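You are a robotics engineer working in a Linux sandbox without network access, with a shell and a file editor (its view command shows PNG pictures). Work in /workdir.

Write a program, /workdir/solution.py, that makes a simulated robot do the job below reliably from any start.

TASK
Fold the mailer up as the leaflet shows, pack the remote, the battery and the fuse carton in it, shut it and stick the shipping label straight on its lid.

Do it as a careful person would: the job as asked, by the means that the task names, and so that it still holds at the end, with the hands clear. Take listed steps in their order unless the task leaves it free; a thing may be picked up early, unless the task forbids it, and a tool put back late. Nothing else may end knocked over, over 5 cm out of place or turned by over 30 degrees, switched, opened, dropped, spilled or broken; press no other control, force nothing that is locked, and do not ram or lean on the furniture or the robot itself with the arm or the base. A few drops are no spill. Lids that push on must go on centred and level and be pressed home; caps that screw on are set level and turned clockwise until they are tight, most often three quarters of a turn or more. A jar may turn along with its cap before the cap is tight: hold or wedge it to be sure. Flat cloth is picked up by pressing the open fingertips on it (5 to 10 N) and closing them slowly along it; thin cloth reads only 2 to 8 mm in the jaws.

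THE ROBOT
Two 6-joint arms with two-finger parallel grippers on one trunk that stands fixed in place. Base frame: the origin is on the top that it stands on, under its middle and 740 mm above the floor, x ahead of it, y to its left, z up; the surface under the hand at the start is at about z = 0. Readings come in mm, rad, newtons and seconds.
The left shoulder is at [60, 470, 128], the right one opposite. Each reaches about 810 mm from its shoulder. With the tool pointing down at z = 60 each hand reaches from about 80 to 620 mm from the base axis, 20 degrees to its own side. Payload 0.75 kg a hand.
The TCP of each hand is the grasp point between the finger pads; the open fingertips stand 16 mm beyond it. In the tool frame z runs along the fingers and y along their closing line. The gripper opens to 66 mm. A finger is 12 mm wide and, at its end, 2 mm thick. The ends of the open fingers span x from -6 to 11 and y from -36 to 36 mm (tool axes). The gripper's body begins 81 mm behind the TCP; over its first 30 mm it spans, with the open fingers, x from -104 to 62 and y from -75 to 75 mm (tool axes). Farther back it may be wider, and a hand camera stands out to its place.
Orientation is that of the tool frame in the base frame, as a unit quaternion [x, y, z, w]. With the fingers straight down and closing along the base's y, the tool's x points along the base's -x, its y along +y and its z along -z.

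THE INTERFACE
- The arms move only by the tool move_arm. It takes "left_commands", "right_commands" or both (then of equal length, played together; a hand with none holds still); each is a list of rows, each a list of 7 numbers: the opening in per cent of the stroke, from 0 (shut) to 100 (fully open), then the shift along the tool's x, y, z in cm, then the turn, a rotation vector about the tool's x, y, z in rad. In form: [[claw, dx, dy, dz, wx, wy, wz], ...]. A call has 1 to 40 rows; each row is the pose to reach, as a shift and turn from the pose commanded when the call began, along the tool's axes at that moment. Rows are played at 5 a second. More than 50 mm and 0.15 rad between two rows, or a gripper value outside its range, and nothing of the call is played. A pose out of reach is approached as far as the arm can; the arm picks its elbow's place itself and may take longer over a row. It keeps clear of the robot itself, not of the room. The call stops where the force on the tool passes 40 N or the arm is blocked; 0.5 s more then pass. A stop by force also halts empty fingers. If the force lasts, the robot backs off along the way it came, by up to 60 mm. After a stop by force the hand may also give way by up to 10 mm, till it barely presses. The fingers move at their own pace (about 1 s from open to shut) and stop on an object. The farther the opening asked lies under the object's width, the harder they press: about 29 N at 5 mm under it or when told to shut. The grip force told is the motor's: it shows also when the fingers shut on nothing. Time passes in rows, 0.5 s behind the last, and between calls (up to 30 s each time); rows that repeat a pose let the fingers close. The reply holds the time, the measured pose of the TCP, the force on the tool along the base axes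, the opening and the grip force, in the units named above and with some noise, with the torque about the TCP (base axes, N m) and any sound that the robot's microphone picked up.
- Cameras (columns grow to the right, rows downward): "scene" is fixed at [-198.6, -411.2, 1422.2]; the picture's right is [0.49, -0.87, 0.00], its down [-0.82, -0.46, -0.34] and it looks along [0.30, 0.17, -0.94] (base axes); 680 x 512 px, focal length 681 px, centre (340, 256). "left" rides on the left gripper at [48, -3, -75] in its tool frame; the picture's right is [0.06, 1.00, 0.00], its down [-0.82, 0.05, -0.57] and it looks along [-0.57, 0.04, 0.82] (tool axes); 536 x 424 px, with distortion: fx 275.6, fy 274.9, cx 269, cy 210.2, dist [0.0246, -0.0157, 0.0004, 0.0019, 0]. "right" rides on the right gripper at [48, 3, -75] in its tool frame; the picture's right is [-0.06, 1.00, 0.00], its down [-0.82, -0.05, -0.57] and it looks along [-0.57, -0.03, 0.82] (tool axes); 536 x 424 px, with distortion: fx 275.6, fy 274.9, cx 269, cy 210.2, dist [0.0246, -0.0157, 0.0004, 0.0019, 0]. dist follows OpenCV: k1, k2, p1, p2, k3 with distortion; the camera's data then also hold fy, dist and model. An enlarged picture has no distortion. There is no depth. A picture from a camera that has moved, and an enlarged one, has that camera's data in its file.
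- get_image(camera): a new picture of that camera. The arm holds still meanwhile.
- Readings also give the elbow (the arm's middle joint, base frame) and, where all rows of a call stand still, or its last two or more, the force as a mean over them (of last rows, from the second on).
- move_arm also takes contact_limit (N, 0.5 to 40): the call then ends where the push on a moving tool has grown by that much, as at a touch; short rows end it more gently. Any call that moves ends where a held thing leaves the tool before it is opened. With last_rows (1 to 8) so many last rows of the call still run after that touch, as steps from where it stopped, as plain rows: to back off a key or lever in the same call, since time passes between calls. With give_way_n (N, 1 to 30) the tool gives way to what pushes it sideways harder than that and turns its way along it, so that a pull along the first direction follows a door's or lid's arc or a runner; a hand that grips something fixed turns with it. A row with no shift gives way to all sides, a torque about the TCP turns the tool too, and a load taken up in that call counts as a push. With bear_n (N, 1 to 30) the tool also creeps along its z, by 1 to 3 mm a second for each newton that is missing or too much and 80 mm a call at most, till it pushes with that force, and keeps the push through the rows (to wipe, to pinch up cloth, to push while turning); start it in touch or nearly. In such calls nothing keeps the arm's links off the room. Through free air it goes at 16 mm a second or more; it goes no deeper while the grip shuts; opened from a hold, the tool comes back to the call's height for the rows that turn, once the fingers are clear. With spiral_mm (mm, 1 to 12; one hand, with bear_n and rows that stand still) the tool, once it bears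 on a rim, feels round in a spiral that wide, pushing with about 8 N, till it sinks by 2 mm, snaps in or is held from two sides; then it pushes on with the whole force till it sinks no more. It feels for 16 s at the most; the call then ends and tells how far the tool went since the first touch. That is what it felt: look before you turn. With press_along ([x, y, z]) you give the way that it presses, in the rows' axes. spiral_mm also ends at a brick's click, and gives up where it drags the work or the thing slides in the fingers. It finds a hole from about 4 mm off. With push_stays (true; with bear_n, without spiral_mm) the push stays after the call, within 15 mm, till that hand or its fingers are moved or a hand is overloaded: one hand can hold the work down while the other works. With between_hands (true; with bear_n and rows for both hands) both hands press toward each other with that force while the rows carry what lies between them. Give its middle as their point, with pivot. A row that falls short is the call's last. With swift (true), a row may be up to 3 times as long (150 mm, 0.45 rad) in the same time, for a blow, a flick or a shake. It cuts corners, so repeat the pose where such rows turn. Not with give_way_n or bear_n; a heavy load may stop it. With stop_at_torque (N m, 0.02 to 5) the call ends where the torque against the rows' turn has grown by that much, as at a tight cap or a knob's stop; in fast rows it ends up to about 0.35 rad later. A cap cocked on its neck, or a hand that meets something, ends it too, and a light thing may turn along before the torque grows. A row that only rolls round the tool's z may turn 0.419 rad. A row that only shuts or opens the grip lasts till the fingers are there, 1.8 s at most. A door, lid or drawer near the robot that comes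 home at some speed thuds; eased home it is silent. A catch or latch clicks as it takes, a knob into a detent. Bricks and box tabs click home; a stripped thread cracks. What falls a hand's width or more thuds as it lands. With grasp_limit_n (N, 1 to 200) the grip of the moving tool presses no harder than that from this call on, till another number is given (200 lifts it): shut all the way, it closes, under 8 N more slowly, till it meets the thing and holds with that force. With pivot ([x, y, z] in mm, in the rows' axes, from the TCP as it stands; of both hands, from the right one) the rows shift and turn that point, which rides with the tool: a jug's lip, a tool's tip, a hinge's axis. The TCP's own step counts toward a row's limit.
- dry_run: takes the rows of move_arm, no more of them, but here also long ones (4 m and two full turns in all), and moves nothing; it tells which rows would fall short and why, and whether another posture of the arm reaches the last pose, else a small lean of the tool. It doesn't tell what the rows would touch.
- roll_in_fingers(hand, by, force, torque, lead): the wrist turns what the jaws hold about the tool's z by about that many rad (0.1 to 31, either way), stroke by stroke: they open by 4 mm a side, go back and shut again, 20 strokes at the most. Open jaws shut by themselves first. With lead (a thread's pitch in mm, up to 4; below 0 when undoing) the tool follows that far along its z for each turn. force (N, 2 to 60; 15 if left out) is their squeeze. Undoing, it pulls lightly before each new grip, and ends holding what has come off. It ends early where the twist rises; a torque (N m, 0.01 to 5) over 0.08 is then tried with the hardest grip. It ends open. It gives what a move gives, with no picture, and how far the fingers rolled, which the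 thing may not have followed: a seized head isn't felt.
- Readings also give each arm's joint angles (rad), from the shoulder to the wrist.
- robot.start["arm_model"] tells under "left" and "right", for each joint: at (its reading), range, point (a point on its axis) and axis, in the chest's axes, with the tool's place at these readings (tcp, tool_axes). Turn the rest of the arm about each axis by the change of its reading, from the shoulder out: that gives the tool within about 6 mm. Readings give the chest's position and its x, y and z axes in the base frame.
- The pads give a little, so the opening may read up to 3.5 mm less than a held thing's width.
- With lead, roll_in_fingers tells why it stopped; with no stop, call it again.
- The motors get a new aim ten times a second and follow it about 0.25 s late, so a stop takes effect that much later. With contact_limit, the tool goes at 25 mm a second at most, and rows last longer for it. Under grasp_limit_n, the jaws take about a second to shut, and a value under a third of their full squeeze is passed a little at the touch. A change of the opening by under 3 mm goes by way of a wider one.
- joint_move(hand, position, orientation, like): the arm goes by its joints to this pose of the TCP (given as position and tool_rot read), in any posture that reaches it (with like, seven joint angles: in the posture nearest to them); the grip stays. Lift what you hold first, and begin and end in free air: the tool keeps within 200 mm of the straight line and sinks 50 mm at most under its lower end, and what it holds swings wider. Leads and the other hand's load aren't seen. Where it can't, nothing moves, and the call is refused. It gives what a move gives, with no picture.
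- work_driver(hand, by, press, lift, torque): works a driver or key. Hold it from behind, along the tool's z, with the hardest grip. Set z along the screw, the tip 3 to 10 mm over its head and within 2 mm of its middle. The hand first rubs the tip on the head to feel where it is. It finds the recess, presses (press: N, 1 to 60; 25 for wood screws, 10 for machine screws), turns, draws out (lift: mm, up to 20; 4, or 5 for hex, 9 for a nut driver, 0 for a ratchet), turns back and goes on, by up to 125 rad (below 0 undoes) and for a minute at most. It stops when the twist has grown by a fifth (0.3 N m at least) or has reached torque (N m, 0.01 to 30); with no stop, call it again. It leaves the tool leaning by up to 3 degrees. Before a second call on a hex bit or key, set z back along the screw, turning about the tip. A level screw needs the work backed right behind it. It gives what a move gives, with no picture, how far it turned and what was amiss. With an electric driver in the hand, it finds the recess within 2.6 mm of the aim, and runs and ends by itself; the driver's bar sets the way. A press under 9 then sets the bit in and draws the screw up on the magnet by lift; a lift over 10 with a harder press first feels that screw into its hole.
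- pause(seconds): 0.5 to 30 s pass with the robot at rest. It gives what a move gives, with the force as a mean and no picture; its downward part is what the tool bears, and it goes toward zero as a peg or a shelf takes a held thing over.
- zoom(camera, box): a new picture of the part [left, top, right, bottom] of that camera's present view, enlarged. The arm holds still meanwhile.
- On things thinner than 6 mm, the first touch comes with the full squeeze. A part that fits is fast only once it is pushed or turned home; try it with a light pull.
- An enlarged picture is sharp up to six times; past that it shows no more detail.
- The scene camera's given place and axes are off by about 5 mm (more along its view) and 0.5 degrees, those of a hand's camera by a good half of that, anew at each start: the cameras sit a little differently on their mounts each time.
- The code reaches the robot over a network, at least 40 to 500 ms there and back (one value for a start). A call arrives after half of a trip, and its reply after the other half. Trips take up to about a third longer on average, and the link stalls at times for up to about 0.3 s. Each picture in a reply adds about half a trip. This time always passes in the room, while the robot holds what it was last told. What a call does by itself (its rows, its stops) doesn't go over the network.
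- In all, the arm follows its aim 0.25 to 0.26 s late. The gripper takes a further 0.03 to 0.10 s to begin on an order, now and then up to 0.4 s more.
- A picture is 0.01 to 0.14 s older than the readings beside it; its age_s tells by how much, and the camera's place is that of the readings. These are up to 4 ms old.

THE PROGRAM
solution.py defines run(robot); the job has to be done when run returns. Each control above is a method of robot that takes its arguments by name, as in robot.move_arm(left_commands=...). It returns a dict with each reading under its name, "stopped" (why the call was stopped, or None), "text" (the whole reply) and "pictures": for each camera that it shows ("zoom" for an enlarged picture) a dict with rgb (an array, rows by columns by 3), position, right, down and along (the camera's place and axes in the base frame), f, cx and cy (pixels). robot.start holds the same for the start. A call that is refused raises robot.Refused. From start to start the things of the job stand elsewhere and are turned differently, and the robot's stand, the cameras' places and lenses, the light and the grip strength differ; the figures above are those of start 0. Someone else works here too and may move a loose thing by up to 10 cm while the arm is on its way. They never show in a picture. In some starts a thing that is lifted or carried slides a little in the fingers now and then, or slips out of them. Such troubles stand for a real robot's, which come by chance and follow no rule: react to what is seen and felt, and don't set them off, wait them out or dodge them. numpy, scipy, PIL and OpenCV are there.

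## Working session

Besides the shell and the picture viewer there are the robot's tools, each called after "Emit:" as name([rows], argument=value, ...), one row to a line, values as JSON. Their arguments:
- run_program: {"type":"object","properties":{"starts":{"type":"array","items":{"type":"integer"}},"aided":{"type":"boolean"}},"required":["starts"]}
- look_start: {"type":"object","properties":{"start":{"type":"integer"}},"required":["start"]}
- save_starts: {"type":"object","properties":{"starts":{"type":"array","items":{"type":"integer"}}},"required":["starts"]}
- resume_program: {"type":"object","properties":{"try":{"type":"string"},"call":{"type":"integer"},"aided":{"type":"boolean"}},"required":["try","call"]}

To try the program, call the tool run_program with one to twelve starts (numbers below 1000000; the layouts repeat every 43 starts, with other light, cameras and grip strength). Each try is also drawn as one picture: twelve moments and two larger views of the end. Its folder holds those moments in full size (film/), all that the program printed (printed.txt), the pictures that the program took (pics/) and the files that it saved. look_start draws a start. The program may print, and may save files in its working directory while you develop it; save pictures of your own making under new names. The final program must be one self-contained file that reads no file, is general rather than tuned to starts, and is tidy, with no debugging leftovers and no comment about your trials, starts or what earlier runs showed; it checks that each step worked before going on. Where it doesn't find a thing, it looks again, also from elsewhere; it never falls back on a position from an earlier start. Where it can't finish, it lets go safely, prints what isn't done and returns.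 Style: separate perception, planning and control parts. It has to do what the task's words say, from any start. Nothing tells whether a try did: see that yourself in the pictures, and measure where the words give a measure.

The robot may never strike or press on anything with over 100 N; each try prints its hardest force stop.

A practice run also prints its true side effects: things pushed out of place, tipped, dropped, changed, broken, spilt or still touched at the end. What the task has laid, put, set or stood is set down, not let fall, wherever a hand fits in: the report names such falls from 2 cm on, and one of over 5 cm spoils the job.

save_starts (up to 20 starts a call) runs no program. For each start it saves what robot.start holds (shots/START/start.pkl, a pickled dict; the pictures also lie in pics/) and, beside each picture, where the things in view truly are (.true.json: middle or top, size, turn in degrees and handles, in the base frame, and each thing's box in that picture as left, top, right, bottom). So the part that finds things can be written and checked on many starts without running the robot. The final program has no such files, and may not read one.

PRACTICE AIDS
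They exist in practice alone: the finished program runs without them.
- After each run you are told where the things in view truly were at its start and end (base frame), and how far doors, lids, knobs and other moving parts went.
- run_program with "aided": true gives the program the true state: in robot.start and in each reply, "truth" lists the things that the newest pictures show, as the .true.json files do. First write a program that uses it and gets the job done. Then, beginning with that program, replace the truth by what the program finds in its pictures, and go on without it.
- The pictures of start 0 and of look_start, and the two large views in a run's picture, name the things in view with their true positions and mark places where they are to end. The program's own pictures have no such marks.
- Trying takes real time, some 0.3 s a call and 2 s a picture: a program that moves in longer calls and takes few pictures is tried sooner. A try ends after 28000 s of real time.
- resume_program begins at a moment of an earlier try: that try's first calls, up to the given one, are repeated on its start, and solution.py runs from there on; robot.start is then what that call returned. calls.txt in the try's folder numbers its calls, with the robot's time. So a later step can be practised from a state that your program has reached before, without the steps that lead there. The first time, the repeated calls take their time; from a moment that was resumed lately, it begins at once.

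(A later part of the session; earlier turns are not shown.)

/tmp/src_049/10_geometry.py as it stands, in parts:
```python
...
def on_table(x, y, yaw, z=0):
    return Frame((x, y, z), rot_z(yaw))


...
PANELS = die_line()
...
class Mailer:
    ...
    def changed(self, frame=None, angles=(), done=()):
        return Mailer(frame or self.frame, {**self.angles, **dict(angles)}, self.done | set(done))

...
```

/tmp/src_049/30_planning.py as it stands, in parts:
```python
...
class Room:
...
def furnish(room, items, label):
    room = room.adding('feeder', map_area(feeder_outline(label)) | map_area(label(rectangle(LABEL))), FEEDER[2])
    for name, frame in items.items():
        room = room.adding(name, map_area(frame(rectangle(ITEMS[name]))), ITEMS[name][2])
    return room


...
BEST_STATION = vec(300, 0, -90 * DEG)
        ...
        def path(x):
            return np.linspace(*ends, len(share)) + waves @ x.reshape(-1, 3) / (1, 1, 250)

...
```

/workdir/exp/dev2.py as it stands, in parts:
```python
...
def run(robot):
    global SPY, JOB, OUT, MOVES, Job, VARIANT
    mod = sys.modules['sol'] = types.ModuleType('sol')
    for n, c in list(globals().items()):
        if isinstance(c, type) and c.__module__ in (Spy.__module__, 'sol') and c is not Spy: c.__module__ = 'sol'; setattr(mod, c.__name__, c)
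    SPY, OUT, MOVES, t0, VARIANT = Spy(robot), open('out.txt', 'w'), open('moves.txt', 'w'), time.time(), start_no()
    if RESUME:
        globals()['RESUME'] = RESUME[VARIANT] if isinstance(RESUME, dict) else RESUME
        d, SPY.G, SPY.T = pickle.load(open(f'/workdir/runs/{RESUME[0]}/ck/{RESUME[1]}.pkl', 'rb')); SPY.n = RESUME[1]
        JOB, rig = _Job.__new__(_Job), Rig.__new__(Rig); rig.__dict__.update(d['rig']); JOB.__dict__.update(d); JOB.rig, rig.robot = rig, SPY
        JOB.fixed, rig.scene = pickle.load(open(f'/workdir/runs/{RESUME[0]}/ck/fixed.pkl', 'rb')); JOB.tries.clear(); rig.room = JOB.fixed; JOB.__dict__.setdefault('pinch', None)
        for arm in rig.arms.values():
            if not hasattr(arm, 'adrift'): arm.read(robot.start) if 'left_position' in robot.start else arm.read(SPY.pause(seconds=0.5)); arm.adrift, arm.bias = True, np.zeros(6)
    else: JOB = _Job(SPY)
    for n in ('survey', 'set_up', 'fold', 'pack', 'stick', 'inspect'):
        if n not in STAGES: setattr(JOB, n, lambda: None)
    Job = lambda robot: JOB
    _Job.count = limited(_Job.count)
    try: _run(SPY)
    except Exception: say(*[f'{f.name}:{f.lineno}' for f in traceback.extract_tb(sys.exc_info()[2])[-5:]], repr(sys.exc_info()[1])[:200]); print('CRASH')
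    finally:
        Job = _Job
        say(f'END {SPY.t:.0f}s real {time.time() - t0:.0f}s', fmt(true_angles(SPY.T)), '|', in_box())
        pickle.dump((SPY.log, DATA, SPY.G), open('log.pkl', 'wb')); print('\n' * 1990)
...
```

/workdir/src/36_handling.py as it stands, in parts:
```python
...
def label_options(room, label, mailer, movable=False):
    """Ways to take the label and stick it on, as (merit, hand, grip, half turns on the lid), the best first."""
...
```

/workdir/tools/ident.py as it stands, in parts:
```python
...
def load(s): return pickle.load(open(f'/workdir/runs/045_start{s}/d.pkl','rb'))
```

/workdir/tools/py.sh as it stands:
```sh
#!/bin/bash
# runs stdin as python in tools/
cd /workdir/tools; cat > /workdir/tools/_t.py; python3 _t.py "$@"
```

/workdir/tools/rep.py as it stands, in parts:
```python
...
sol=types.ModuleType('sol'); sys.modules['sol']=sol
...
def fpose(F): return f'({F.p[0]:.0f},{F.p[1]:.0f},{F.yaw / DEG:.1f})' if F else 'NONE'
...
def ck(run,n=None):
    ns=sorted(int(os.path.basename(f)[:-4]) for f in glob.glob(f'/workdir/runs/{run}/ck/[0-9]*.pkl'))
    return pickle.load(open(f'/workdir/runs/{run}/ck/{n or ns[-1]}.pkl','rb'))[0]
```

Emit:
run_program(starts=[290,277,299,235,300,289,265,286], aided=true)

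```text
start 290: the program ran to its end; ended at 148 s after 74 calls; force stops 0; side effects: none; picture: runs/051_start290/film.png
truly, at the start (base frame, mm): mailer middle [183.0, 72.0, 2.0], turned -109.0 degrees; remote middle [336.0, 239.0, 8.0], turned 174.0 degrees; mailer inside top [187.0, 71.0, 3.0], turned -109.0 degrees; battery middle [86.0, 290.0, 8.0], turned 116.0 degrees; fuse carton middle [252.0, 375.0, 8.0], turned 51.0 degrees; shipping label middle [281.0, -390.0, 75.0], turned -99.0 degrees; mailer back wall middle [273.0, 41.0, 2.0], turned to -0.0 degrees (shut 90.0, open 0.0); mailer lid middle [360.0, 10.0, 2.0], turned to -0.0 degrees (shut 90.0, open 0.0); mailer right back ear middle [231.0, -73.0, 2.0], turned to 0.0 degrees (shut 90.0, open 0.0); mailer right lid wing middle [322.0, -97.0, 2.0], turned to 0.0 degrees (shut 90.0, open 0.0); mailer left back ear middle [311.0, 156.0, 2.0], turned to 0.0 degrees (shut 90.0, open 0.0); mailer left lid wing middle [398.0, 117.0, 2.0], turned to 0.0 degrees (shut 90.0, open 0.0); mailer tuck flap middle [444.0, -20.0, 2.0], turned to -0.0 degrees (shut 90.0, open 0.0); mailer right outer wall middle [139.0, -54.0, 2.0], turned to -0.0 degrees (shut 90.0, open 0.0); mailer right wall top middle [126.0, -91.0, 2.0], turned to 0.0 degrees (shut 90.0, open 0.0); mailer left outer wall middle [228.0, 199.0, 2.0], turned to -0.0 degrees (shut 90.0, open 0.0)
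truly, at the end (base frame, mm): mailer middle [300.0, 57.0, 2.0], turned -86.0 degrees; remote middle [435.0, 341.0, 8.0], turned -156.0 degrees; mailer inside top [304.0, 58.0, 3.0], turned -86.0 degrees; battery middle [86.0, 290.0, 8.0], turned 116.0 degrees; fuse carton middle [252.0, 375.0, 8.0], turned 51.0 degrees; shipping label middle [352.0, -485.0, 40.0], turned -24.0 degrees; label feeder middle [323.0, -397.0, 38.0], turned -99.0 degrees; mailer left inner wall middle [286.0, 268.0, 2.0], turned to 0.0 degrees (shut 90.0, open 0.0); mailer left wall top middle [289.0, 230.0, 2.0], turned to 0.0 degrees (shut 90.0, open 0.0); mailer left outer wall middle [291.0, 191.0, 2.0], turned to 0.0 degrees (shut 90.0, open 0.0); leaflet middle [573.0, -396.0, 133.0], turned -91.0 degrees; mailer left back ear middle [385.0, 185.0, 2.0], turned to 0.0 degrees (shut 90.0, open 0.0); mailer left front ear middle [199.0, 172.0, 2.0], turned to 0.0 degrees (shut 90.0, open 0.0); mailer left lid wing middle [480.0, 183.0, 2.0], turned to 0.0 degrees (shut 90.0, open 0.0); mailer right inner wall middle [314.0, -153.0, 2.0], turned to -0.0 degrees (shut 90.0, open 0.0); mailer back wall middle [395.0, 64.0, 2.0], turned to 0.0 degrees (shut 90.0, open 0.0)
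truly, parts that move: mailer back wall turns from 90 (shut) to 0 (open) degrees: -0 at the start, -0 to -0 on the way, 0 at the end; mailer lid turns from 90 (shut) to 0 (open) degrees: -0 at the start, -0 to -0 on the way, 0 at the end; mailer right back ear turns from 90 (shut) to 0 (open) degrees: 0 at the start, 0 to 0 on the way, -0 at the end; mailer right lid wing turns from 90 (shut) to 0 (open) degrees: 0 at the start, 0 to 0 on the way, 0 at the end; mailer left back ear turns from 90 (shut) to 0 (open) degrees: 0 at the start, 0 to 0 on the way, 0 at the end; mailer left lid wing turns from 90 (shut) to 0 (open) degrees: 0 at the start, 0 to 0 on the way, 0 at the end; mailer tuck flap turns from 90 (shut) to 0 (open) degrees: -0 at the start, -0 to -0 on the way, -0 at the end; mailer right outer wall turns from 90 (shut) to 0 (open) degrees: -0 at the start, -0 to -0 on the way, -0 at the end
Stopped: test over. Not done: sticking the label on, pressing the label down, checking the parcel.

start 277: the program ran to its end; ended at 158 s after 84 calls; force stops 0; side effects: return label is still touched; picture: runs/051_start277/film.png
truly, at the start (base frame, mm): mailer middle [233.0, 57.0, 2.0], turned -107.0 degrees; remote middle [310.0, 357.0, 8.0], turned -150.0 degrees; mailer inside top [236.0, 55.0, 3.0], turned -107.0 degrees; battery middle [432.0, 247.0, 8.0], turned 80.0 degrees; fuse carton middle [499.0, 380.0, 8.0], turned -90.0 degrees; shipping label middle [301.0, -382.0, 75.0], turned -66.0 degrees; mailer right back ear middle [287.0, -86.0, 2.0], turned to 0.0 degrees (shut 90.0, open 0.0); mailer left inner wall middle [293.0, 259.0, 2.0], turned to 0.0 degrees (shut 90.0, open 0.0); mailer back wall middle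 [323.0, 30.0, 2.0], turned to -0.0 degrees (shut 90.0, open 0.0); mailer right outer wall middle [194.0, -72.0, 2.0], turned to -0.0 degrees (shut 90.0, open 0.0); mailer left wall top middle [282.0, 222.0, 2.0], turned to 0.0 degrees (shut 90.0, open 0.0); mailer right lid wing middle [380.0, -106.0, 2.0], turned to 0.0 degrees (shut 90.0, open 0.0); mailer right wall top middle [183.0, -109.0, 2.0], turned to 0.0 degrees (shut 90.0, open 0.0); mailer lid middle [412.0, 3.0, 2.0], turned to -0.0 degrees (shut 90.0, open 0.0); mailer left outer wall middle [271.0, 185.0, 2.0], turned to -0.0 degrees (shut 90.0, open 0.0); mailer right inner wall middle [172.0, -146.0, 2.0], turned to 0.0 degrees (shut 90.0, open 0.0)
truly, at the end (base frame, mm): mailer middle [298.0, 61.0, 2.0], turned -82.0 degrees; remote middle [311.0, 398.0, 8.0], turned -89.0 degrees; mailer inside top [302.0, 61.0, 3.0], turned -82.0 degrees; battery middle [572.0, 287.0, 8.0], turned 111.0 degrees; fuse carton middle [499.0, 380.0, 8.0], turned -90.0 degrees; shipping label middle [308.0, 50.0, 153.0], turned 25.0 degrees; mailer back wall middle [392.0, 74.0, 2.0], turned to -0.0 degrees (shut 90.0, open 0.0); mailer front wall middle [205.0, 48.0, 2.0], turned to 0.0 degrees (shut 90.0, open 0.0); mailer right outer wall middle [317.0, -72.0, 2.0], turned to -0.0 degrees (shut 90.0, open 0.0); mailer right back ear middle [407.0, -46.0, 2.0], turned to 0.0 degrees (shut 90.0, open 0.0); mailer right front ear middle [223.0, -73.0, 2.0], turned to -0.0 degrees (shut 90.0, open 0.0); mailer right wall top middle [322.0, -110.0, 2.0], turned to 0.1 degrees (shut 90.0, open 0.0); mailer left outer wall middle [279.0, 193.0, 2.0], turned to -0.0 degrees (shut 90.0, open 0.0); mailer left back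 ear middle [373.0, 194.0, 2.0], turned to 0.0 degrees (shut 90.0, open 0.0); mailer left front ear middle [189.0, 168.0, 2.0], turned to 0.0 degrees (shut 90.0, open 0.0); mailer left inner wall middle [269.0, 270.0, 2.0], turned to -0.0 degrees (shut 90.0, open 0.0)
truly, parts that move: mailer right back ear turns from 90 (shut) to 0 (open) degrees: 0 at the start, 0 to 0 on the way, 0 at the end; mailer left inner wall turns from 90 (shut) to 0 (open) degrees: 0 at the start, 0 to 0 on the way, -0 at the end; mailer back wall turns from 90 (shut) to 0 (open) degrees: -0 at the start, -0 to -0 on the way, -0 at the end; mailer right outer wall turns from 90 (shut) to 0 (open) degrees: -0 at the start, -0 to -0 on the way, -0 at the end; mailer left wall top turns from 90 (shut) to 0 (open) degrees: 0 at the start, 0 to 0.1 on the way, 0.1 at the end; mailer right lid wing turns from 90 (shut) to 0 (open) degrees: 0 at the start, 0 to 0 on the way, 0 at the end; mailer right wall top turns from 90 (shut) to 0 (open) degrees: 0 at the start, 0 to 0.1 on the way, 0.1 at the end; mailer lid turns from 90 (shut) to 0 (open) degrees: -0 at the start, -0 to -0 on the way, -0 at the end
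Stopped: test over. Not done: sticking the label on, pressing the label down, checking the parcel.

start 299: the program ran to its end; ended at 171 s after 99 calls; force stops 1, the hardest at 40 N; side effects: return label is still touched; picture: runs/051_start299/film.png
truly, at the start (base frame, mm): mailer middle [134.0, 77.0, 2.0], turned -84.0 degrees; remote middle [449.0, 250.0, 8.0], turned -133.0 degrees; mailer inside top [138.0, 78.0, 3.0], turned -84.0 degrees; battery middle [259.0, 354.0, 8.0], turned -12.0 degrees; fuse carton middle [459.0, 353.0, 8.0], turned 120.0 degrees; shipping label middle [195.0, -363.0, 75.0], turned -104.0 degrees; leaflet middle [515.0, -416.0, 133.0], turned -101.0 degrees; label feeder middle [237.0, -373.0, 38.0], turned -104.0 degrees; mailer left lid wing middle [308.0, 211.0, 2.0], turned to 0.0 degrees (shut 90.0, open 0.0); mailer left back ear middle [213.0, 208.0, 2.0], turned to 0.0 degrees (shut 90.0, open 0.0); mailer tuck flap middle [409.0, 108.0, 2.0], turned to -0.0 degrees (shut 90.0, open 0.0); mailer lid middle [320.0, 98.0, 2.0], turned to -0.0 degrees (shut 90.0, open 0.0); mailer left inner wall middle [111.0, 287.0, 2.0], turned to 0.0 degrees (shut 90.0, open 0.0); mailer left wall top middle [115.0, 249.0, 2.0], turned to 0.0 degrees (shut 90.0, open 0.0); mailer left outer wall middle [119.0, 210.0, 2.0], turned to -0.0 degrees (shut 90.0, open 0.0); mailer back wall middle [228.0, 88.0, 2.0], turned to -0.0 degrees (shut 90.0, open 0.0)
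truly, at the end (base frame, mm): mailer middle [294.0, 62.0, 2.0], turned -83.0 degrees; remote middle [566.0, 311.0, 8.0], turned -162.0 degrees; mailer inside top [298.0, 62.0, 3.0], turned -83.0 degrees; battery middle [258.0, 415.0, 8.0], turned -12.0 degrees; fuse carton middle [459.0, 353.0, 8.0], turned 120.0 degrees; shipping label middle [302.0, 45.0, 172.0], turned -12.0 degrees; mailer back wall middle [388.0, 73.0, 2.0], turned to -0.0 degrees (shut 90.0, open 0.0); mailer front wall middle [200.0, 50.0, 2.0], turned to 0.1 degrees (shut 90.0, open 0.0); mailer right outer wall middle [311.0, -71.0, 2.0], turned to -0.0 degrees (shut 90.0, open 0.0); mailer right back ear middle [401.0, -47.0, 2.0], turned to 0.1 degrees (shut 90.0, open 0.0); mailer right front ear middle [217.0, -70.0, 2.0], turned to 0.0 degrees (shut 90.0, open 0.0); mailer right wall top middle [315.0, -110.0, 2.0], turned to 0.1 degrees (shut 90.0, open 0.0); mailer left outer wall middle [277.0, 195.0, 2.0], turned to 0.0 degrees (shut 90.0, open 0.0); mailer left back ear middle [371.0, 194.0, 2.0], turned to 0.0 degrees (shut 90.0, open 0.0); mailer left front ear middle [187.0, 171.0, 2.0], turned to 0.1 degrees (shut 90.0, open 0.0); mailer left inner wall middle [268.0, 271.0, 2.0], turned to 0.0 degrees (shut 90.0, open 0.0)
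truly, parts that move: mailer left lid wing turns from 90 (shut) to 0 (open) degrees: 0 at the start, 0 to 0 on the way, 0 at the end; mailer left back ear turns from 90 (shut) to 0 (open) degrees: 0 at the start, 0 to 0 on the way, 0 at the end; mailer tuck flap turns from 90 (shut) to 0 (open) degrees: -0 at the start, -0 to -0 on the way, -0 at the end; mailer lid turns from 90 (shut) to 0 (open) degrees: -0 at the start, -0 to -0 on the way, -0 at the end; mailer left inner wall turns from 90 (shut) to 0 (open) degrees: 0 at the start, 0 to 0 on the way, 0 at the end; mailer left wall top turns from 90 (shut) to 0 (open) degrees: 0 at the start, 0 to 0 on the way, 0 at the end; mailer left outer wall turns from 90 (shut) to 0 (open) degrees: -0 at the start, -0 to -0 on the way, 0 at the end; mailer back wall turns from 90 (shut) to 0 (open) degrees: -0 at the start, -0 to -0 on the way, -0 at the end
Stopped: test over. Not done: sticking the label on, pressing the label down, checking the parcel.

start 235: the program ran to its end; ended at 171 s after 88 calls; force stops 0; side effects: none; picture: runs/051_start235/film.png
truly, at the start (base frame, mm): mailer middle [210.0, -2.0, 2.0], turned -121.0 degrees; remote middle [207.0, 402.0, 8.0], turned -139.0 degrees; mailer inside top [213.0, -4.0, 3.0], turned -121.0 degrees; battery middle [418.0, 226.0, 8.0], turned 155.0 degrees; fuse carton middle [469.0, 142.0, 8.0], turned 76.0 degrees; shipping label middle [344.0, -436.0, 75.0], turned -75.0 degrees; mailer lid middle [370.0, -98.0, 2.0], turned to -0.0 degrees (shut 90.0, open 0.0); mailer back wall middle [291.0, -50.0, 2.0], turned to -0.0 degrees (shut 90.0, open 0.0); mailer right lid wing middle [312.0, -195.0, 2.0], turned to 0.0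 degrees (shut 90.0, open 0.0); mailer tuck flap middle [447.0, -144.0, 2.0], turned to -0.0 degrees (shut 90.0, open 0.0); mailer right back ear middle [227.0, -154.0, 2.0], turned to 0.0 degrees (shut 90.0, open 0.0); mailer left lid wing middle [429.0, -1.0, 2.0], turned to 0.0 degrees (shut 90.0, open 0.0); mailer left back ear middle [352.0, 55.0, 2.0], turned to 0.0 degrees (shut 90.0, open 0.0); mailer right outer wall middle [141.0, -117.0, 2.0], turned to -0.0 degrees (shut 90.0, open 0.0); mailer right wall top middle [121.0, -150.0, 2.0], turned to 0.0 degrees (shut 90.0, open 0.0); mailer left inner wall middle [318.0, 179.0, 2.0], turned to 0.0 degrees (shut 90.0, open 0.0)
truly, at the end (base frame, mm): mailer middle [300.0, 63.0, 2.0], turned -83.0 degrees; remote middle [207.0, 402.0, 8.0], turned -139.0 degrees; mailer inside top [304.0, 64.0, 3.0], turned -83.0 degrees; battery middle [457.0, 309.0, 8.0], turned 95.0 degrees; fuse carton middle [611.0, 263.0, 8.0], turned 106.0 degrees; shipping label middle [319.0, -482.0, 37.0], turned 125.0 degrees; label feeder middle [385.0, -425.0, 38.0], turned -75.0 degrees; mailer left inner wall middle [276.0, 273.0, 2.0], turned to 0.0 degrees (shut 90.0, open 0.0); mailer left wall top middle [281.0, 235.0, 2.0], turned to 0.0 degrees (shut 90.0, open 0.0); mailer left outer wall middle [285.0, 196.0, 2.0], turned to 0.0 degrees (shut 90.0, open 0.0); mailer left back ear middle [379.0, 194.0, 2.0], turned to 0.1 degrees (shut 90.0, open 0.0); mailer left front ear middle [194.0, 173.0, 2.0], turned to 0.1 degrees (shut 90.0, open 0.0); mailer left lid wing middle [474.0, 197.0, 2.0], turned to 0.0 degrees (shut 90.0, open 0.0); leaflet middle [670.0, -416.0, 133.0], turned -99.0 degrees; mailer back wall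 middle [394.0, 74.0, 2.0], turned to -0.0 degrees (shut 90.0, open 0.0); mailer front wall middle [207.0, 52.0, 2.0], turned to 0.0 degrees (shut 90.0, open 0.0)
truly, parts that move: mailer lid turns from 90 (shut) to 0 (open) degrees: -0 at the start, -0 to -0 on the way, 0 at the end; mailer back wall turns from 90 (shut) to 0 (open) degrees: -0 at the start, -0 to -0 on the way, -0 at the end; mailer right lid wing turns from 90 (shut) to 0 (open) degrees: 0 at the start, 0 to 0 on the way, 0 at the end; mailer tuck flap turns from 90 (shut) to 0 (open) degrees: -0 at the start, -0 to -0 on the way, -0 at the end; mailer right back ear turns from 90 (shut) to 0 (open) degrees: 0 at the start, 0 to 0.1 on the way, 0.1 at the end; mailer left lid wing turns from 90 (shut) to 0 (open) degrees: 0 at the start, 0 to 0 on the way, 0 at the end; mailer left back ear turns from 90 (shut) to 0 (open) degrees: 0 at the start, 0 to 0.1 on the way, 0.1 at the end; mailer right outer wall turns from 90 (shut) to 0 (open) degrees: -0 at the start, -0 to -0 on the way, -0 at the end
Stopped: test over. Not done: sticking the label on, pressing the label down, checking the parcel.

start 300: the program ran to its end; ended at 154 s after 71 calls; force stops 0; side effects: return label is still touched; picture: runs/051_start300/film.png
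truly, at the start (base frame, mm): mailer middle [243.0, -22.0, 2.0], turned -78.0 degrees; remote middle [429.0, 318.0, 8.0], turned -122.0 degrees; mailer inside top [247.0, -21.0, 3.0], turned -78.0 degrees; battery middle [482.0, 191.0, 8.0], turned 88.0 degrees; fuse carton middle [234.0, 376.0, 8.0], turned 37.0 degrees; shipping label middle [257.0, -399.0, 75.0], turned -95.0 degrees; mailer right back ear middle [360.0, -121.0, 2.0], turned to 0.0 degrees (shut 90.0, open 0.0); mailer back wall middle [336.0, -2.0, 2.0], turned to -0.0 degrees (shut 90.0, open 0.0); mailer right outer wall middle [272.0, -153.0, 2.0], turned to -0.0 degrees (shut 90.0, open 0.0); mailer right lid wing middle [451.0, -93.0, 2.0], turned to 0.0 degrees (shut 90.0, open 0.0); mailer right wall top middle [280.0, -191.0, 2.0], turned to 0.0 degrees (shut 90.0, open 0.0); mailer lid middle [426.0, 18.0, 2.0], turned to -0.0 degrees (shut 90.0, open 0.0); mailer right inner wall middle [288.0, -229.0, 2.0], turned to 0.0 degrees (shut 90.0, open 0.0); mailer right front ear middle [178.0, -161.0, 2.0], turned to -0.0 degrees (shut 90.0, open 0.0); mailer front wall middle [151.0, -42.0, 2.0], turned to 0.0 degrees (shut 90.0, open 0.0); mailer left back ear middle [308.0, 116.0, 2.0], turned to 0.0 degrees (shut 90.0, open 0.0)
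truly, at the end (base frame, mm): mailer middle [300.0, 56.0, 2.0], turned -84.0 degrees; remote middle [429.0, 318.0, 8.0], turned -122.0 degrees; mailer inside top [304.0, 57.0, 3.0], turned -84.0 degrees; battery middle [563.0, 290.0, 8.0], turned 88.0 degrees; fuse carton middle [234.0, 376.0, 8.0], turned 37.0 degrees; shipping label middle [297.0, 48.0, 153.0], turned -4.0 degrees; mailer front wall middle [207.0, 46.0, 2.0], turned to 0.0 degrees (shut 90.0, open 0.0); mailer back wall middle [394.0, 67.0, 2.0], turned to -0.0 degrees (shut 90.0, open 0.0); mailer right outer wall middle [315.0, -77.0, 2.0], turned to -0.0 degrees (shut 90.0, open 0.0); mailer right front ear middle [221.0, -74.0, 2.0], turned to 0.0 degrees (shut 90.0, open 0.0); mailer right back ear middle [406.0, -54.0, 2.0], turned to 0.1 degrees (shut 90.0, open 0.0); mailer right wall top middle [319.0, -115.0, 2.0], turned to 0.1 degrees (shut 90.0, open 0.0); mailer left outer wall middle [286.0, 190.0, 2.0], turned to 0.0 degrees (shut 90.0, open 0.0); mailer left front ear middle [195.0, 167.0, 2.0], turned to 0.2 degrees (shut 90.0, open 0.0); mailer left back ear middle [380.0, 187.0, 2.0], turned to 0.0 degrees (shut 90.0, open 0.0); mailer left inner wall middle [277.0, 266.0, 2.0], turned to 0.0 degrees (shut 90.0, open 0.0)
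truly, parts that move: mailer right back ear turns from 90 (shut) to 0 (open) degrees: 0 at the start, 0 to 0.1 on the way, 0.1 at the end; mailer back wall turns from 90 (shut) to 0 (open) degrees: -0 at the start, -0 to -0 on the way, -0 at the end; mailer right outer wall turns from 90 (shut) to 0 (open) degrees: -0 at the start, -0 to -0 on the way, -0 at the end; mailer right lid wing turns from 90 (shut) to 0 (open) degrees: 0 at the start, 0 to 0 on the way, 0 at the end; mailer right wall top turns from 90 (shut) to 0 (open) degrees: 0 at the start, 0 to 0.1 on the way, 0.1 at the end; mailer lid turns from 90 (shut) to 0 (open) degrees: -0 at the start, -0 to -0 on the way, -0 at the end; mailer right inner wall turns from 90 (shut) to 0 (open) degrees: 0 at the start, 0 to 0 on the way, -0 at the end; mailer right front ear turns from 90 (shut) to 0 (open) degrees: -0 at the start, -0 to -0 on the way, 0 at the end
Stopped: test over. Not done: sticking the label on, pressing the label down, checking the parcel.

start 289: the program ran to its end; ended at 215 s after 94 calls; force stops 0; side effects: return label is still touched; picture: runs/051_start289/film.png
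truly, at the start (base frame, mm): mailer middle [218.0, -35.0, 2.0], turned -125.0 degrees; remote middle [207.0, 356.0, 8.0], turned -38.0 degrees; mailer inside top [221.0, -38.0, 3.0], turned -125.0 degrees; battery middle [398.0, 381.0, 8.0], turned 101.0 degrees; fuse carton middle [337.0, 260.0, 8.0], turned -36.0 degrees; shipping label middle [418.0, -390.0, 75.0], turned -102.0 degrees; mailer back wall middle [295.0, -90.0, 2.0], turned to -0.0 degrees (shut 90.0, open 0.0); mailer left back ear middle [364.0, 10.0, 2.0], turned to 0.0 degrees (shut 90.0, open 0.0); mailer left outer wall middle [295.0, 74.0, 2.0], turned to -0.0 degrees (shut 90.0, open 0.0); mailer left wall top middle [317.0, 106.0, 2.0], turned to 0.0 degrees (shut 90.0, open 0.0); mailer lid middle [371.0, -143.0, 2.0], turned to -0.0 degrees (shut 90.0, open 0.0); mailer left lid wing middle [437.0, -50.0, 2.0], turned to 0.0 degrees (shut 90.0, open 0.0); mailer front wall middle [141.0, 19.0, 2.0], turned to 0.0 degrees (shut 90.0, open 0.0); mailer left inner wall middle [339.0, 137.0, 2.0], turned to 0.0 degrees (shut 90.0, open 0.0); mailer left front ear middle [212.0, 118.0, 2.0], turned to -0.0 degrees (shut 90.0, open 0.0); mailer right back ear middle [224.0, -188.0, 2.0], turned to 0.0 degrees (shut 90.0, open 0.0)
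truly, at the end (base frame, mm): mailer middle [296.0, 60.0, 2.0], turned -84.0 degrees; remote middle [267.0, 417.0, 8.0], turned -98.0 degrees; mailer inside top [300.0, 60.0, 3.0], turned -84.0 degrees; battery middle [398.0, 381.0, 8.0], turned 101.0 degrees; fuse carton middle [477.0, 323.0, 8.0], turned -6.0 degrees; shipping label middle [296.0, 48.0, 166.0], turned 18.0 degrees; mailer front wall middle [202.0, 50.0, 2.0], turned to 0.0 degrees (shut 90.0, open 0.0); mailer back wall middle [390.0, 70.0, 2.0], turned to -0.0 degrees (shut 90.0, open 0.0); mailer right outer wall middle [311.0, -73.0, 2.0], turned to 0.0 degrees (shut 90.0, open 0.0); mailer right front ear middle [217.0, -71.0, 2.0], turned to 0.0 degrees (shut 90.0, open 0.0); mailer right back ear middle [402.0, -51.0, 2.0], turned to 0.0 degrees (shut 90.0, open 0.0); mailer right wall top middle [315.0, -112.0, 2.0], turned to 0.0 degrees (shut 90.0, open 0.0); mailer left outer wall middle [281.0, 193.0, 2.0], turned to 0.0 degrees (shut 90.0, open 0.0); mailer left front ear middle [190.0, 170.0, 2.0], turned to 0.1 degrees (shut 90.0, open 0.0); mailer left back ear middle [375.0, 191.0, 2.0], turned to 0.0 degrees (shut 90.0, open 0.0); mailer lid middle [482.0, 80.0, 2.0], turned to 0.0 degrees (shut 90.0, open 0.0)
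truly, parts that move: mailer back wall turns from 90 (shut) to 0 (open) degrees: -0 at the start, -0 to -0 on the way, -0 at the end; mailer left back ear turns from 90 (shut) to 0 (open) degrees: 0 at the start, 0 to 0 on the way, 0 at the end; mailer left outer wall turns from 90 (shut) to 0 (open) degrees: -0 at the start, -0 to -0 on the way, 0 at the end; mailer left wall top turns from 90 (shut) to 0 (open) degrees: 0 at the start, 0 to 0 on the way, 0 at the end; mailer lid turns from 90 (shut) to 0 (open) degrees: -0 at the start, -0 to -0 on the way, 0 at the end; mailer left lid wing turns from 90 (shut) to 0 (open) degrees: 0 at the start, 0 to 0.1 on the way, 0.1 at the end; mailer front wall turns from 90 (shut) to 0 (open) degrees: 0 at the start, 0 to 0 on the way, 0 at the end; mailer left inner wall turns from 90 (shut) to 0 (open) degrees: 0 at the start, 0 to 0 on the way, 0 at the end
Stopped: test over. Not done: sticking the label on, pressing the label down, checking the parcel.

start 265: the program ran to its end; ended at 191 s after 102 calls; force stops 0; side effects: return label is still touched; picture: runs/051_start265/film.png
truly, at the start (base frame, mm): mailer middle [240.0, 69.0, 2.0], turned -101.0 degrees; remote middle [493.0, 274.0, 8.0], turned -126.0 degrees; mailer inside top [244.0, 68.0, 3.0], turned -101.0 degrees; battery middle [283.0, 412.0, 8.0], turned 12.0 degrees; fuse carton middle [461.0, 392.0, 8.0], turned -159.0 degrees; shipping label middle [121.0, -270.0, 75.0], turned -123.0 degrees; leaflet middle [504.0, -337.0, 133.0], turned -94.0 degrees; mailer left inner wall middle [279.0, 276.0, 2.0], turned to 0.0 degrees (shut 90.0, open 0.0); mailer left wall top middle [272.0, 239.0, 2.0], turned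 to 0.0 degrees (shut 90.0, open 0.0); label feeder middle [157.0, -294.0, 38.0], turned -123.0 degrees; mailer left outer wall middle [265.0, 201.0, 2.0], turned to -0.0 degrees (shut 90.0, open 0.0); mailer left back ear middle [354.0, 171.0, 2.0], turned to 0.0 degrees (shut 90.0, open 0.0); mailer left front ear middle [171.0, 206.0, 2.0], turned to -0.0 degrees (shut 90.0, open 0.0); mailer left lid wing middle [445.0, 146.0, 2.0], turned to 0.0 degrees (shut 90.0, open 0.0); mailer right inner wall middle [201.0, -138.0, 2.0], turned to 0.0 degrees (shut 90.0, open 0.0); mailer right lid wing middle [403.0, -77.0, 2.0], turned to 0.0 degrees (shut 90.0, open 0.0)
truly, at the end (base frame, mm): mailer middle [294.0, 113.0, 2.0], turned -88.0 degrees; remote middle [569.0, 356.0, 8.0], turned -156.0 degrees; mailer inside top [298.0, 113.0, 3.0], turned -88.0 degrees; battery middle [321.0, 454.0, 8.0], turned 12.0 degrees; fuse carton middle [461.0, 392.0, 8.0], turned -159.0 degrees; shipping label middle [298.0, 99.0, 167.0], turned 21.0 degrees; mailer back wall middle [389.0, 116.0, 2.0], turned to -0.0 degrees (shut 90.0, open 0.0); mailer front wall middle [200.0, 110.0, 2.0], turned to 0.0 degrees (shut 90.0, open 0.0); mailer right outer wall middle [298.0, -21.0, 2.0], turned to 0.0 degrees (shut 90.0, open 0.0); mailer right back ear middle [391.0, -6.0, 2.0], turned to 0.0 degrees (shut 90.0, open 0.0); mailer right front ear middle [204.0, -11.0, 2.0], turned to 0.1 degrees (shut 90.0, open 0.0); mailer right wall top middle [299.0, -60.0, 2.0], turned to 0.0 degrees (shut 90.0, open 0.0); mailer left outer wall middle [290.0, 247.0, 2.0], turned to -0.0 degrees (shut 90.0, open 0.0); mailer left back ear middle [383.0, 237.0, 2.0], turned to 0.3 degrees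 (shut 90.0, open 0.0); mailer left inner wall middle [288.0, 324.0, 2.0], turned to -0.0 degrees (shut 90.0, open 0.0); mailer left front ear middle [197.0, 231.0, 2.0], turned to 0.0 degrees (shut 90.0, open 0.0)
truly, parts that move: mailer left inner wall turns from 90 (shut) to 0 (open) degrees: 0 at the start, 0 to 0 on the way, -0 at the end; mailer left wall top turns from 90 (shut) to 0 (open) degrees: 0 at the start, 0 to 0.1 on the way, 0.1 at the end; mailer left outer wall turns from 90 (shut) to 0 (open) degrees: -0 at the start, -0 to -0 on the way, -0 at the end; mailer left back ear turns from 90 (shut) to 0 (open) degrees: 0 at the start, 0 to 0.3 on the way, 0.3 at the end; mailer left front ear turns from 90 (shut) to 0 (open) degrees: -0 at the start, -0 to -0 on the way, 0 at the end; mailer left lid wing turns from 90 (shut) to 0 (open) degrees: 0 at the start, 0 to 0 on the way, 0 at the end; mailer right inner wall turns from 90 (shut) to 0 (open) degrees: 0 at the start, 0 to 0 on the way, 0 at the end; mailer right lid wing turns from 90 (shut) to 0 (open) degrees: 0 at the start, 0 to 0 on the way, 0 at the end
Stopped: test over. Not done: sticking the label on, pressing the label down, checking the parcel.

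start 286: the program ran to its end; ended at 129 s after 77 calls; force stops 0; side effects: none; picture: runs/051_start286/film.png
truly, at the start (base frame, mm): mailer middle [204.0, 50.0, 2.0], turned -129.0 degrees; remote middle [49.0, 252.0, 8.0], turned 146.0 degrees; mailer inside top [207.0, 48.0, 3.0], turned -129.0 degrees; battery middle [280.0, 302.0, 8.0], turned -102.0 degrees; fuse carton middle [208.0, 381.0, 8.0], turned 18.0 degrees; shipping label middle [304.0, -286.0, 75.0], turned -101.0 degrees; mailer back wall middle [278.0, -9.0, 2.0], turned to -0.0 degrees (shut 90.0, open 0.0); mailer left back ear middle [353.0, 86.0, 2.0], turned to 0.0 degrees (shut 90.0, open 0.0); mailer lid middle [350.0, -68.0, 2.0], turned to -0.0 degrees (shut 90.0, open 0.0); mailer left lid wing middle [422.0, 20.0, 2.0], turned to 0.0 degrees (shut 90.0, open 0.0); mailer left outer wall middle [289.0, 154.0, 2.0], turned to -0.0 degrees (shut 90.0, open 0.0); mailer right back ear middle [200.0, -103.0, 2.0], turned to 0.0 degrees (shut 90.0, open 0.0); mailer left wall top middle [313.0, 184.0, 2.0], turned to 0.0 degrees (shut 90.0, open 0.0); mailer right lid wing middle [279.0, -156.0, 2.0], turned to 0.0 degrees (shut 90.0, open 0.0); mailer right outer wall middle [120.0, -54.0, 2.0], turned to -0.0 degrees (shut 90.0, open 0.0); mailer front wall middle [131.0, 109.0, 2.0], turned to 0.0 degrees (shut 90.0, open 0.0)
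truly, at the end (base frame, mm): mailer middle [247.0, 59.0, 2.0], turned -100.0 degrees; remote middle [49.0, 252.0, 8.0], turned 146.0 degrees; mailer inside top [251.0, 58.0, 3.0], turned -100.0 degrees; battery middle [299.0, 403.0, 8.0], turned -103.0 degrees; fuse carton middle [208.0, 381.0, 8.0], turned 18.0 degrees; shipping label middle [304.0, -286.0, 75.0], turned -101.0 degrees; label feeder middle [346.0, -294.0, 38.0], turned -101.0 degrees; mailer left inner wall middle [283.0, 267.0, 2.0], turned to 0.0 degrees (shut 90.0, open 0.0); mailer left wall top middle [276.0, 229.0, 2.0], turned to 0.0 degrees (shut 90.0, open 0.0); mailer left outer wall middle [270.0, 191.0, 2.0], turned to 0.0 degrees (shut 90.0, open 0.0); mailer left back ear middle [359.0, 163.0, 2.0], turned to 0.0 degrees (shut 90.0, open 0.0); mailer right inner wall middle [212.0, -149.0, 2.0], turned to 0.0 degrees (shut 90.0, open 0.0); mailer left front ear middle [176.0, 194.0, 2.0], turned to 0.0 degrees (shut 90.0, open 0.0); mailer right wall top middle [219.0, -112.0, 2.0], turned to 0.0 degrees (shut 90.0, open 0.0); mailer right back ear middle [319.0, -76.0, 2.0], turned to 0.0 degrees (shut 90.0, open 0.0); mailer left lid wing middle [451.0, 139.0, 2.0], turned to 0.0 degrees (shut 90.0, open 0.0)
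truly, parts that move: mailer back wall turns from 90 (shut) to 0 (open) degrees: -0 at the start, -0 to -0 on the way, -0 at the end; mailer left back ear turns from 90 (shut) to 0 (open) degrees: 0 at the start, 0 to 0 on the way, 0 at the end; mailer lid turns from 90 (shut) to 0 (open) degrees: -0 at the start, -0 to -0 on the way, -0 at the end; mailer left lid wing turns from 90 (shut) to 0 (open) degrees: 0 at the start, 0 to 0 on the way, 0 at the end; mailer left outer wall turns from 90 (shut) to 0 (open) degrees: -0 at the start, -0 to -0 on the way, 0 at the end; mailer right back ear turns from 90 (shut) to 0 (open) degrees: 0 at the start, -0.1 to 0 on the way, 0 at the end; mailer left wall top turns from 90 (shut) to 0 (open) degrees: 0 at the start, 0 to 0 on the way, 0 at the end; mailer right lid wing turns from 90 (shut) to 0 (open) degrees: 0 at the start, 0 to 0 on the way, 0 at the end
Stopped: test over. Not done: sticking the label on, pressing the label down, checking the parcel.
```

```bash
cd /workdir; for d in runs/051_*; do echo == $d; sed -n '/@.* stick/,$p' $d/moves.txt | grep -v 'label fit None\|look_closely\|go_home\|withdraw\|peel:233[23]\|2346\|label_slip\|let_go\|CLEAR\|END\|^@' | sed 's/|.*//' | cut -c1-130; done
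```

```text
== runs/051_start235
  label fit (2,1,0.2)
  #71 saw label err(-1,-1,0.4)
  label (6, ('right', (75, 0, 180), 0))
#75 146s peel:2334 r[502 -31 74] e[-0.5 0.1 0.5] F[-1 0 3] w66 LAB[501 -14 75] y9 t0 [75, 76] 
#76 148s peel:2341 r[502 -30 85] e[-0.6 2.8 4.9] F[-1 8 4] w25 LAB[501 -25 89] y10 t91 [75, 102] 
#77 150s peel:2344 r[503 -31 87] e[0.3 2.1 3.4] F[0 0 -4] w28 LAB[500 -13 89] y9 t63 [75, 103] 
#78 151s peel:2344 r[504 -31 89] e[0.6 2. 4.9] F[0 -1 0] w25 LAB[501 -21 90] y10 t105 [75, 105] 
#79 154s peel:2345 r[498 3 156] e[0.4 1.3 -0.2] F[0 -5 -2] w25 LAB[497 4 146] y10 t106 [120, 172] 
  #86 saw label NONE
#87 170s stick:2378 r[526 -16 224] e[1.1 1.4 3.6] F[0 -1 -3] w24 LAB[527 -13 214] y174 t121 [190, 238] 
== runs/051_start265
  label fit (-2,-0,1.1)
  #71 saw label err(-1,0,-0.2)
  label (14, ('right', (60, 0, 180), 0))
#75 126s peel:2334 r[367 -201 115] e[1.2 -0. -0.6] F[0 0 3] w66 LAB[378 -184 75] y-34 t0 [75, 76] 
#76 129s peel:2341 r[365 -200 121] e[-1.3 -1. 1.3] F[4 1 0] w0 LAB[378 -184 75] y-34 t0 [75, 76] 
#77 132s peel:2345 r[385 -171 197] e[-1.9 -0.5 2.1] F[-1 0 -3] w0 LAB[378 -184 75] y-34 t0 [75, 76] 
  label fit (-1,-1,1.2)
  #85 saw label err(-0,0,-0.1)
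  label fit (-1,-1,1.1)
  #90 saw label err(-1,0,-0.2)
  label (14, ('right', (60, 0, 180), 0))
#94 170s peel:2334 r[366 -201 76] e[0.6 0.1 -0.3] F[-1 0 3] w66 LAB[378 -184 75] y-34 t0 [75, 76] 
#95 172s peel:2341 r[365 -199 81] e[-1.2 0.3 1.9] F[6 2 5] w0 LAB[372 -189 98] y-34 t59 [75, 121] 
#96 175s peel:2345 r[386 -173 157] e[-0.6 -1.6 1.3] F[-1 0 -3] w0 LAB[392 -164 138] y-34 t63 [102, 173] 
  label fit (1,1,-0.3)
== runs/051_start277
  label fit (1,-2,-0.9)
  #71 saw label err(-0,-0,0.2)
  label (6, ('right', (75, 0, 180), 0))
#75 140s peel:2334 r[442 -76 73] e[-0.8 -0.3 -0.4] F[0 0 3] w66 LAB[439 -60 75] y16 t0 [75, 76] 
#76 143s peel:2341 r[443 -75 84] e[-0.5 2.3 4.6] F[-1 4 2] w25 LAB[439 -66 89] y16 t103 [75, 102] 
#77 144s peel:2344 r[444 -77 88] e[0.8 0.6 3.9] F[-1 0 -4] w29 LAB[448 -52 86] y9 t15 [75, 96] 
#78 146s peel:2344 r[444 -75 91] e[1.2 2.6 7.1] F[1 0 -2] w0 LAB[444 -44 90] y14 t4 [75, 104] 
#79 148s peel:2345 r[434 -43 156] e[0.6 0.7 -0.3] F[2 -3 -3] w0 LAB[439 -33 128] y15 t76 [88, 169] 
  label fit (7,8,-3.3)
== runs/051_start286
  label fit (1,-1,-1.3)
  #62 saw label err(-1,-0,-0.1)
  label (14, ('right', (60, 0, 0), 0))
#66 110s peel:2334 r[328 94 116] e[-1.2 1.2 0.6] F[0 0 3] w66 LAB[330 114 75] y-1 t0 [75, 76] 
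#67 113s peel:2341 r[330 95 121] e[0.6 0.3 1.2] F[-5 3 0] w0 LAB[330 114 75] y-1 t0 [75, 76] 
#68 115s peel:2345 r[332 130 197] e[1.3 0.4 1.4] F[0 0 -4] w0 LAB[330 114 75] y-1 t0 [75, 76] 
  #75 saw label NONE
#76 128s stick:2378 r[357 118 221] e[2.6 0.5 1.2] F[-1 0 -3] w0 LAB[330 114 75] y-1 t0 [75, 76] 
== runs/051_start289
  label fit (-1,2,-1.9)
  #80 saw label err(1,0,0.1)
  label (6, ('right', (70, 25, 180), 0))
   dry 81  row 11, 12, 13, 14, 15, 16, 17, 18, 19, 20, 21, 22, 23, 24 (row 11: joint 6 at its end (1 is at the s
#85 196s peel:2334 r[461 53 74] e[0.4 -0.3 0.2] F[1 1 3] w66 LAB[461 72 75] y-18 t0 [75, 76] 
#86 199s peel:2341 r[460 54 86] e[-0.3 1.4 3.7] F[2 6 1] w26 LAB[459 68 88] y-18 t70 [75, 101] 
#87 200s peel:2344 r[460 52 88] e[-0.4 -0.6 1.7] F[0 0 -4] w30 LAB[457 60 94] y-18 t28 [75, 113] 
#88 202s peel:2344 r[461 54 94] e[0.4 2.4 8.2] F[1 2 0] w0 LAB[459 63 100] y-18 t67 [75, 125] 
#89 205s peel:2345 r[471 86 158] e[-0.7 0.5 -0.1] F[0 -4 -2] w0 LAB[467 89 151] y-17 t70 [113, 189] 
  label fit (2,-14,1.7)
== runs/051_start290
  label fit (-2,1,-4.7)
  #57 saw label err(-0,0,-0.3)
  label (6, ('right', (75, 0, 180), 0))
   dry 58  row 13, 14, 15, 16, 17, 18, 19, 20, 21, 22, 23, 24, 25, 26 (row 13: joint 6 at its end (1 is at the s
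#61 119s peel:2334 r[441 -64 74] e[-0.1 -0.1 0.7] F[-1 0 4] w66 LAB[445 -49 75] y-12 t0 [75, 76] 
#62 122s peel:2341 r[442 -60 87] e[1.6 5.8 6.9] F[0 9 7] w24 LAB[443 -59 89] y-12 t98 [75, 103] 
#63 123s peel:2344 r[440 -65 85] e[-0.5 0.6 1.5] F[0 1 1] w29 LAB[444 -53 89] y-13 t61 [75, 103] 
#64 125s peel:2344 r[439 -65 87] e[-1.3 0.6 2.8] F[-1 1 -4] w24 LAB[441 -60 90] y-12 t102 [75, 104] 
#65 128s peel:2345 r[448 -31 157] e[-0. 0.7 1.4] F[1 -3 -4] w24 LAB[448 -37 148] y-12 t102 [121, 174] 
  #72 saw label NONE
#73 146s stick:2378 r[463 -8 221] e[0.8 0.8 0.7] F[0 -4 -4] w24 LAB[460 -10 211] y177 t117 [186, 235] 
== runs/051_start299
  label fit (1,0,0.8)
  #86 saw label err(-1,-1,0.1)
  label (-26, ('right', (75, 0, 0), 0))
#90 154s peel:2334 r[402 -166 73] e[0.1 0.5 -0.4] F[1 1 3] w66 LAB[409 -151 75] y-21 t0 [75, 76] 
#91 157s peel:2341 r[402 -163 84] e[0.7 4.5 4.4] F[-1 7 8] w25 LAB[407 -156 88] y-21 t75 [75, 101] 
#92 158s peel:2344 r[400 -169 86] e[-1.8 -1.4 1.7] F[0 0 -5] w32 LAB[407 -153 87] y-21 t63 [75, 100] 
#93 159s peel:2344 r[399 -168 88] e[-2.4 -0.3 3.9] F[1 0 3] w3 LAB[409 -146 97] y-21 t39 [75, 119] 
#94 162s peel:2345 r[414 -135 155] e[-0.2 -0.1 -0.8] F[2 -3 -4] w0 LAB[417 -129 146] y-21 t75 [107, 186] 
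  label fit (4,-13,-1.9)
== runs/051_start300
  label fit (-0,1,-0.2)
  #58 saw label err(-0,-1,-0.4)
  label (6, ('right', (70, -25, 0), 0))
#62 133s peel:2334 r[439 -110 73] e[-0.1 0.2 -0.4] F[0 0 4] w66 LAB[448 -92 75] y-11 t0 [75, 76] 
#63 136s peel:2341 r[439 -108 87] e[-0.2 3. 4.6] F[-3 7 4] w25 LAB[447 -102 88] y-12 t68 [75, 101] 
#64 138s peel:2344 r[437 -111 88] e[-1.7 0.2 1.6] F[-1 0 -5] w29 LAB[448 -92 86] y-13 t15 [75, 96] 
#65 140s peel:2344 r[437 -110 88] e[-1.9 0.3 2. ] F[0 1 0] w0 LAB[450 -86 89] y-12 t3 [75, 103] 
#66 143s peel:2345 r[445 -76 161] e[-0.6 0. 2.7] F[-1 1 -4] w0 LAB[455 -70 137] y-12 t71 [98, 176] 
  label fit (3,3,-1.7)
```

```bash
cd /workdir
cat tools/lay.py | head -20; tools/py.sh <<'E'
from rep import *
seen={}
for d in sorted(glob.glob('/workdir/runs/0[345]*_start*')):
    if os.path.exists(d+'/ck/fixed.pkl'): seen[int(d.split('start')[1])%43]=d
print(len(seen))
sol.LABEL_GRIPS={(b,s*k,c) for (b,k) in ((60,0),(60,15),(58,25),(58,35),(55,45),(52,55),(50,65),(35,65)) for s in (1,-1) for c in (0,180)}
for lay,d in sorted(seen.items()):
    try: fixed,_=pickle.load(open(d+'/ck/fixed.pkl','rb')); J=ck(d.split('/')[-1])
    except Exception as e: continue
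    room=furnish(fixed,{},J['label']); shut=J['mailer'].changed(on_table(*BEST_STATION),{**{n:90 for n in PANELS if n!='floor'}})
    o=label_options(room,J['label'],shut,True)
    if o[0][2][1]!=0 or o[0][0]<10: print(lay,fpose(J['label']),*[f'{x[0]:.0f}{x[1][0]}{x[2]}{x[3]}'.replace(' ','') for x in o[:3]])
E
```

```text
from rep import *
from layouts import truth
def layout(n):
    T=truth(n); F=lambda k,z=0:on_table(*T[k]['centre'][:2],T[k]['yaw']*DEG,z)
    mailer=Mailer(F('mailer')); items={k:F(k) for k in ITEMS}; label=F('shipping label',75); g=map_grid(0)
    clear=(g[...,0]<690)
    if 'leaflet' in T: clear&=~map_area(F('leaflet')(rectangle(T['leaflet']['size'])))
    return fixtures(clear,mailer,items,label),items,label
BOX={**as_seen_by('left',LATCHED),**LATCHED,'front':88,'back':85,('wing',1):90,('wing',-1):90}
43
0 (222,-467,-107.3) -1r(50,-65,0)1 -5r(35,-65,0)1 -6r(50,-65,180)1
2 (230,-490,-54.4) 8r(55,45,180)0 7r(52,55,180)0 1r(58,35,180)0
3 (222,-418,-113.2) 6r(55,-45,0)1 6r(58,-35,0)1 5r(52,-55,0)1
5 (45,273,166.2) 7l(52,-55,0)0 6l(50,-65,0)0 -5l(55,-45,0)0
8 (282,-417,-101.8) 9r(58,-25,0)1 8r(58,-35,0)1 6r(55,-45,0)1
11 (228,-349,-82.7) 8r(58,-35,0)1 6r(55,-45,0)1 6r(58,-25,0)1
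12 (184,-328,-90.0) 9r(58,-25,0)1 8r(58,-35,0)1 6r(55,-45,0)1
15 (259,-417,-84.4) 4r(50,-65,0)1 4r(35,-65,0)1 2r(52,-55,0)1
16 (162,-341,-77.5) 6r(55,-45,0)1 5r(52,-55,0)1 1r(50,-65,0)1
17 (239,-481,-67.2) 7r(52,55,180)0 6r(50,65,180)0 6r(35,65,180)0
19 (304,-380,-65.0) 6r(58,25,180)0 6r(55,-45,0)1 5r(52,-55,0)1
22 (272,-364,-70.0) 6r(55,-45,0)1 5r(52,-55,0)1 5r(58,-35,0)1
23 (210,-348,-112.4) 9r(58,-25,0)1 8r(58,-35,0)1 6r(55,-45,0)1
24 (190,-306,-81.5) 9r(58,-25,0)1 8r(58,-35,0)1 6r(55,-45,0)1
26 (117,-315,-67.3) 6r(55,-45,0)1 5r(58,-35,0)1 5r(52,-55,0)1
27 (263,-478,-113.8) 6r(55,-45,0)1 5r(52,-55,0)1 4r(50,-65,0)1
32 (280,-388,-100.0) 9r(58,-25,0)1 8r(58,-35,0)1 6r(55,-45,0)1
33 (254,-500,-102.4) -5r(50,-65,0)1 -15r(35,-65,0)1 -15r(52,-55,0)1
38 (322,-417,-85.5) 9r(58,-25,0)1 8r(55,45,180)0 8r(58,-35,0)1
41 (200,-364,-105.0) 8r(58,-35,0)1 6r(55,-45,0)1 5r(52,-55,0)1
42 (256,-392,-95.0) 8r(58,-35,0)1 6r(55,-45,0)1 5r(52,-55,0)1
```

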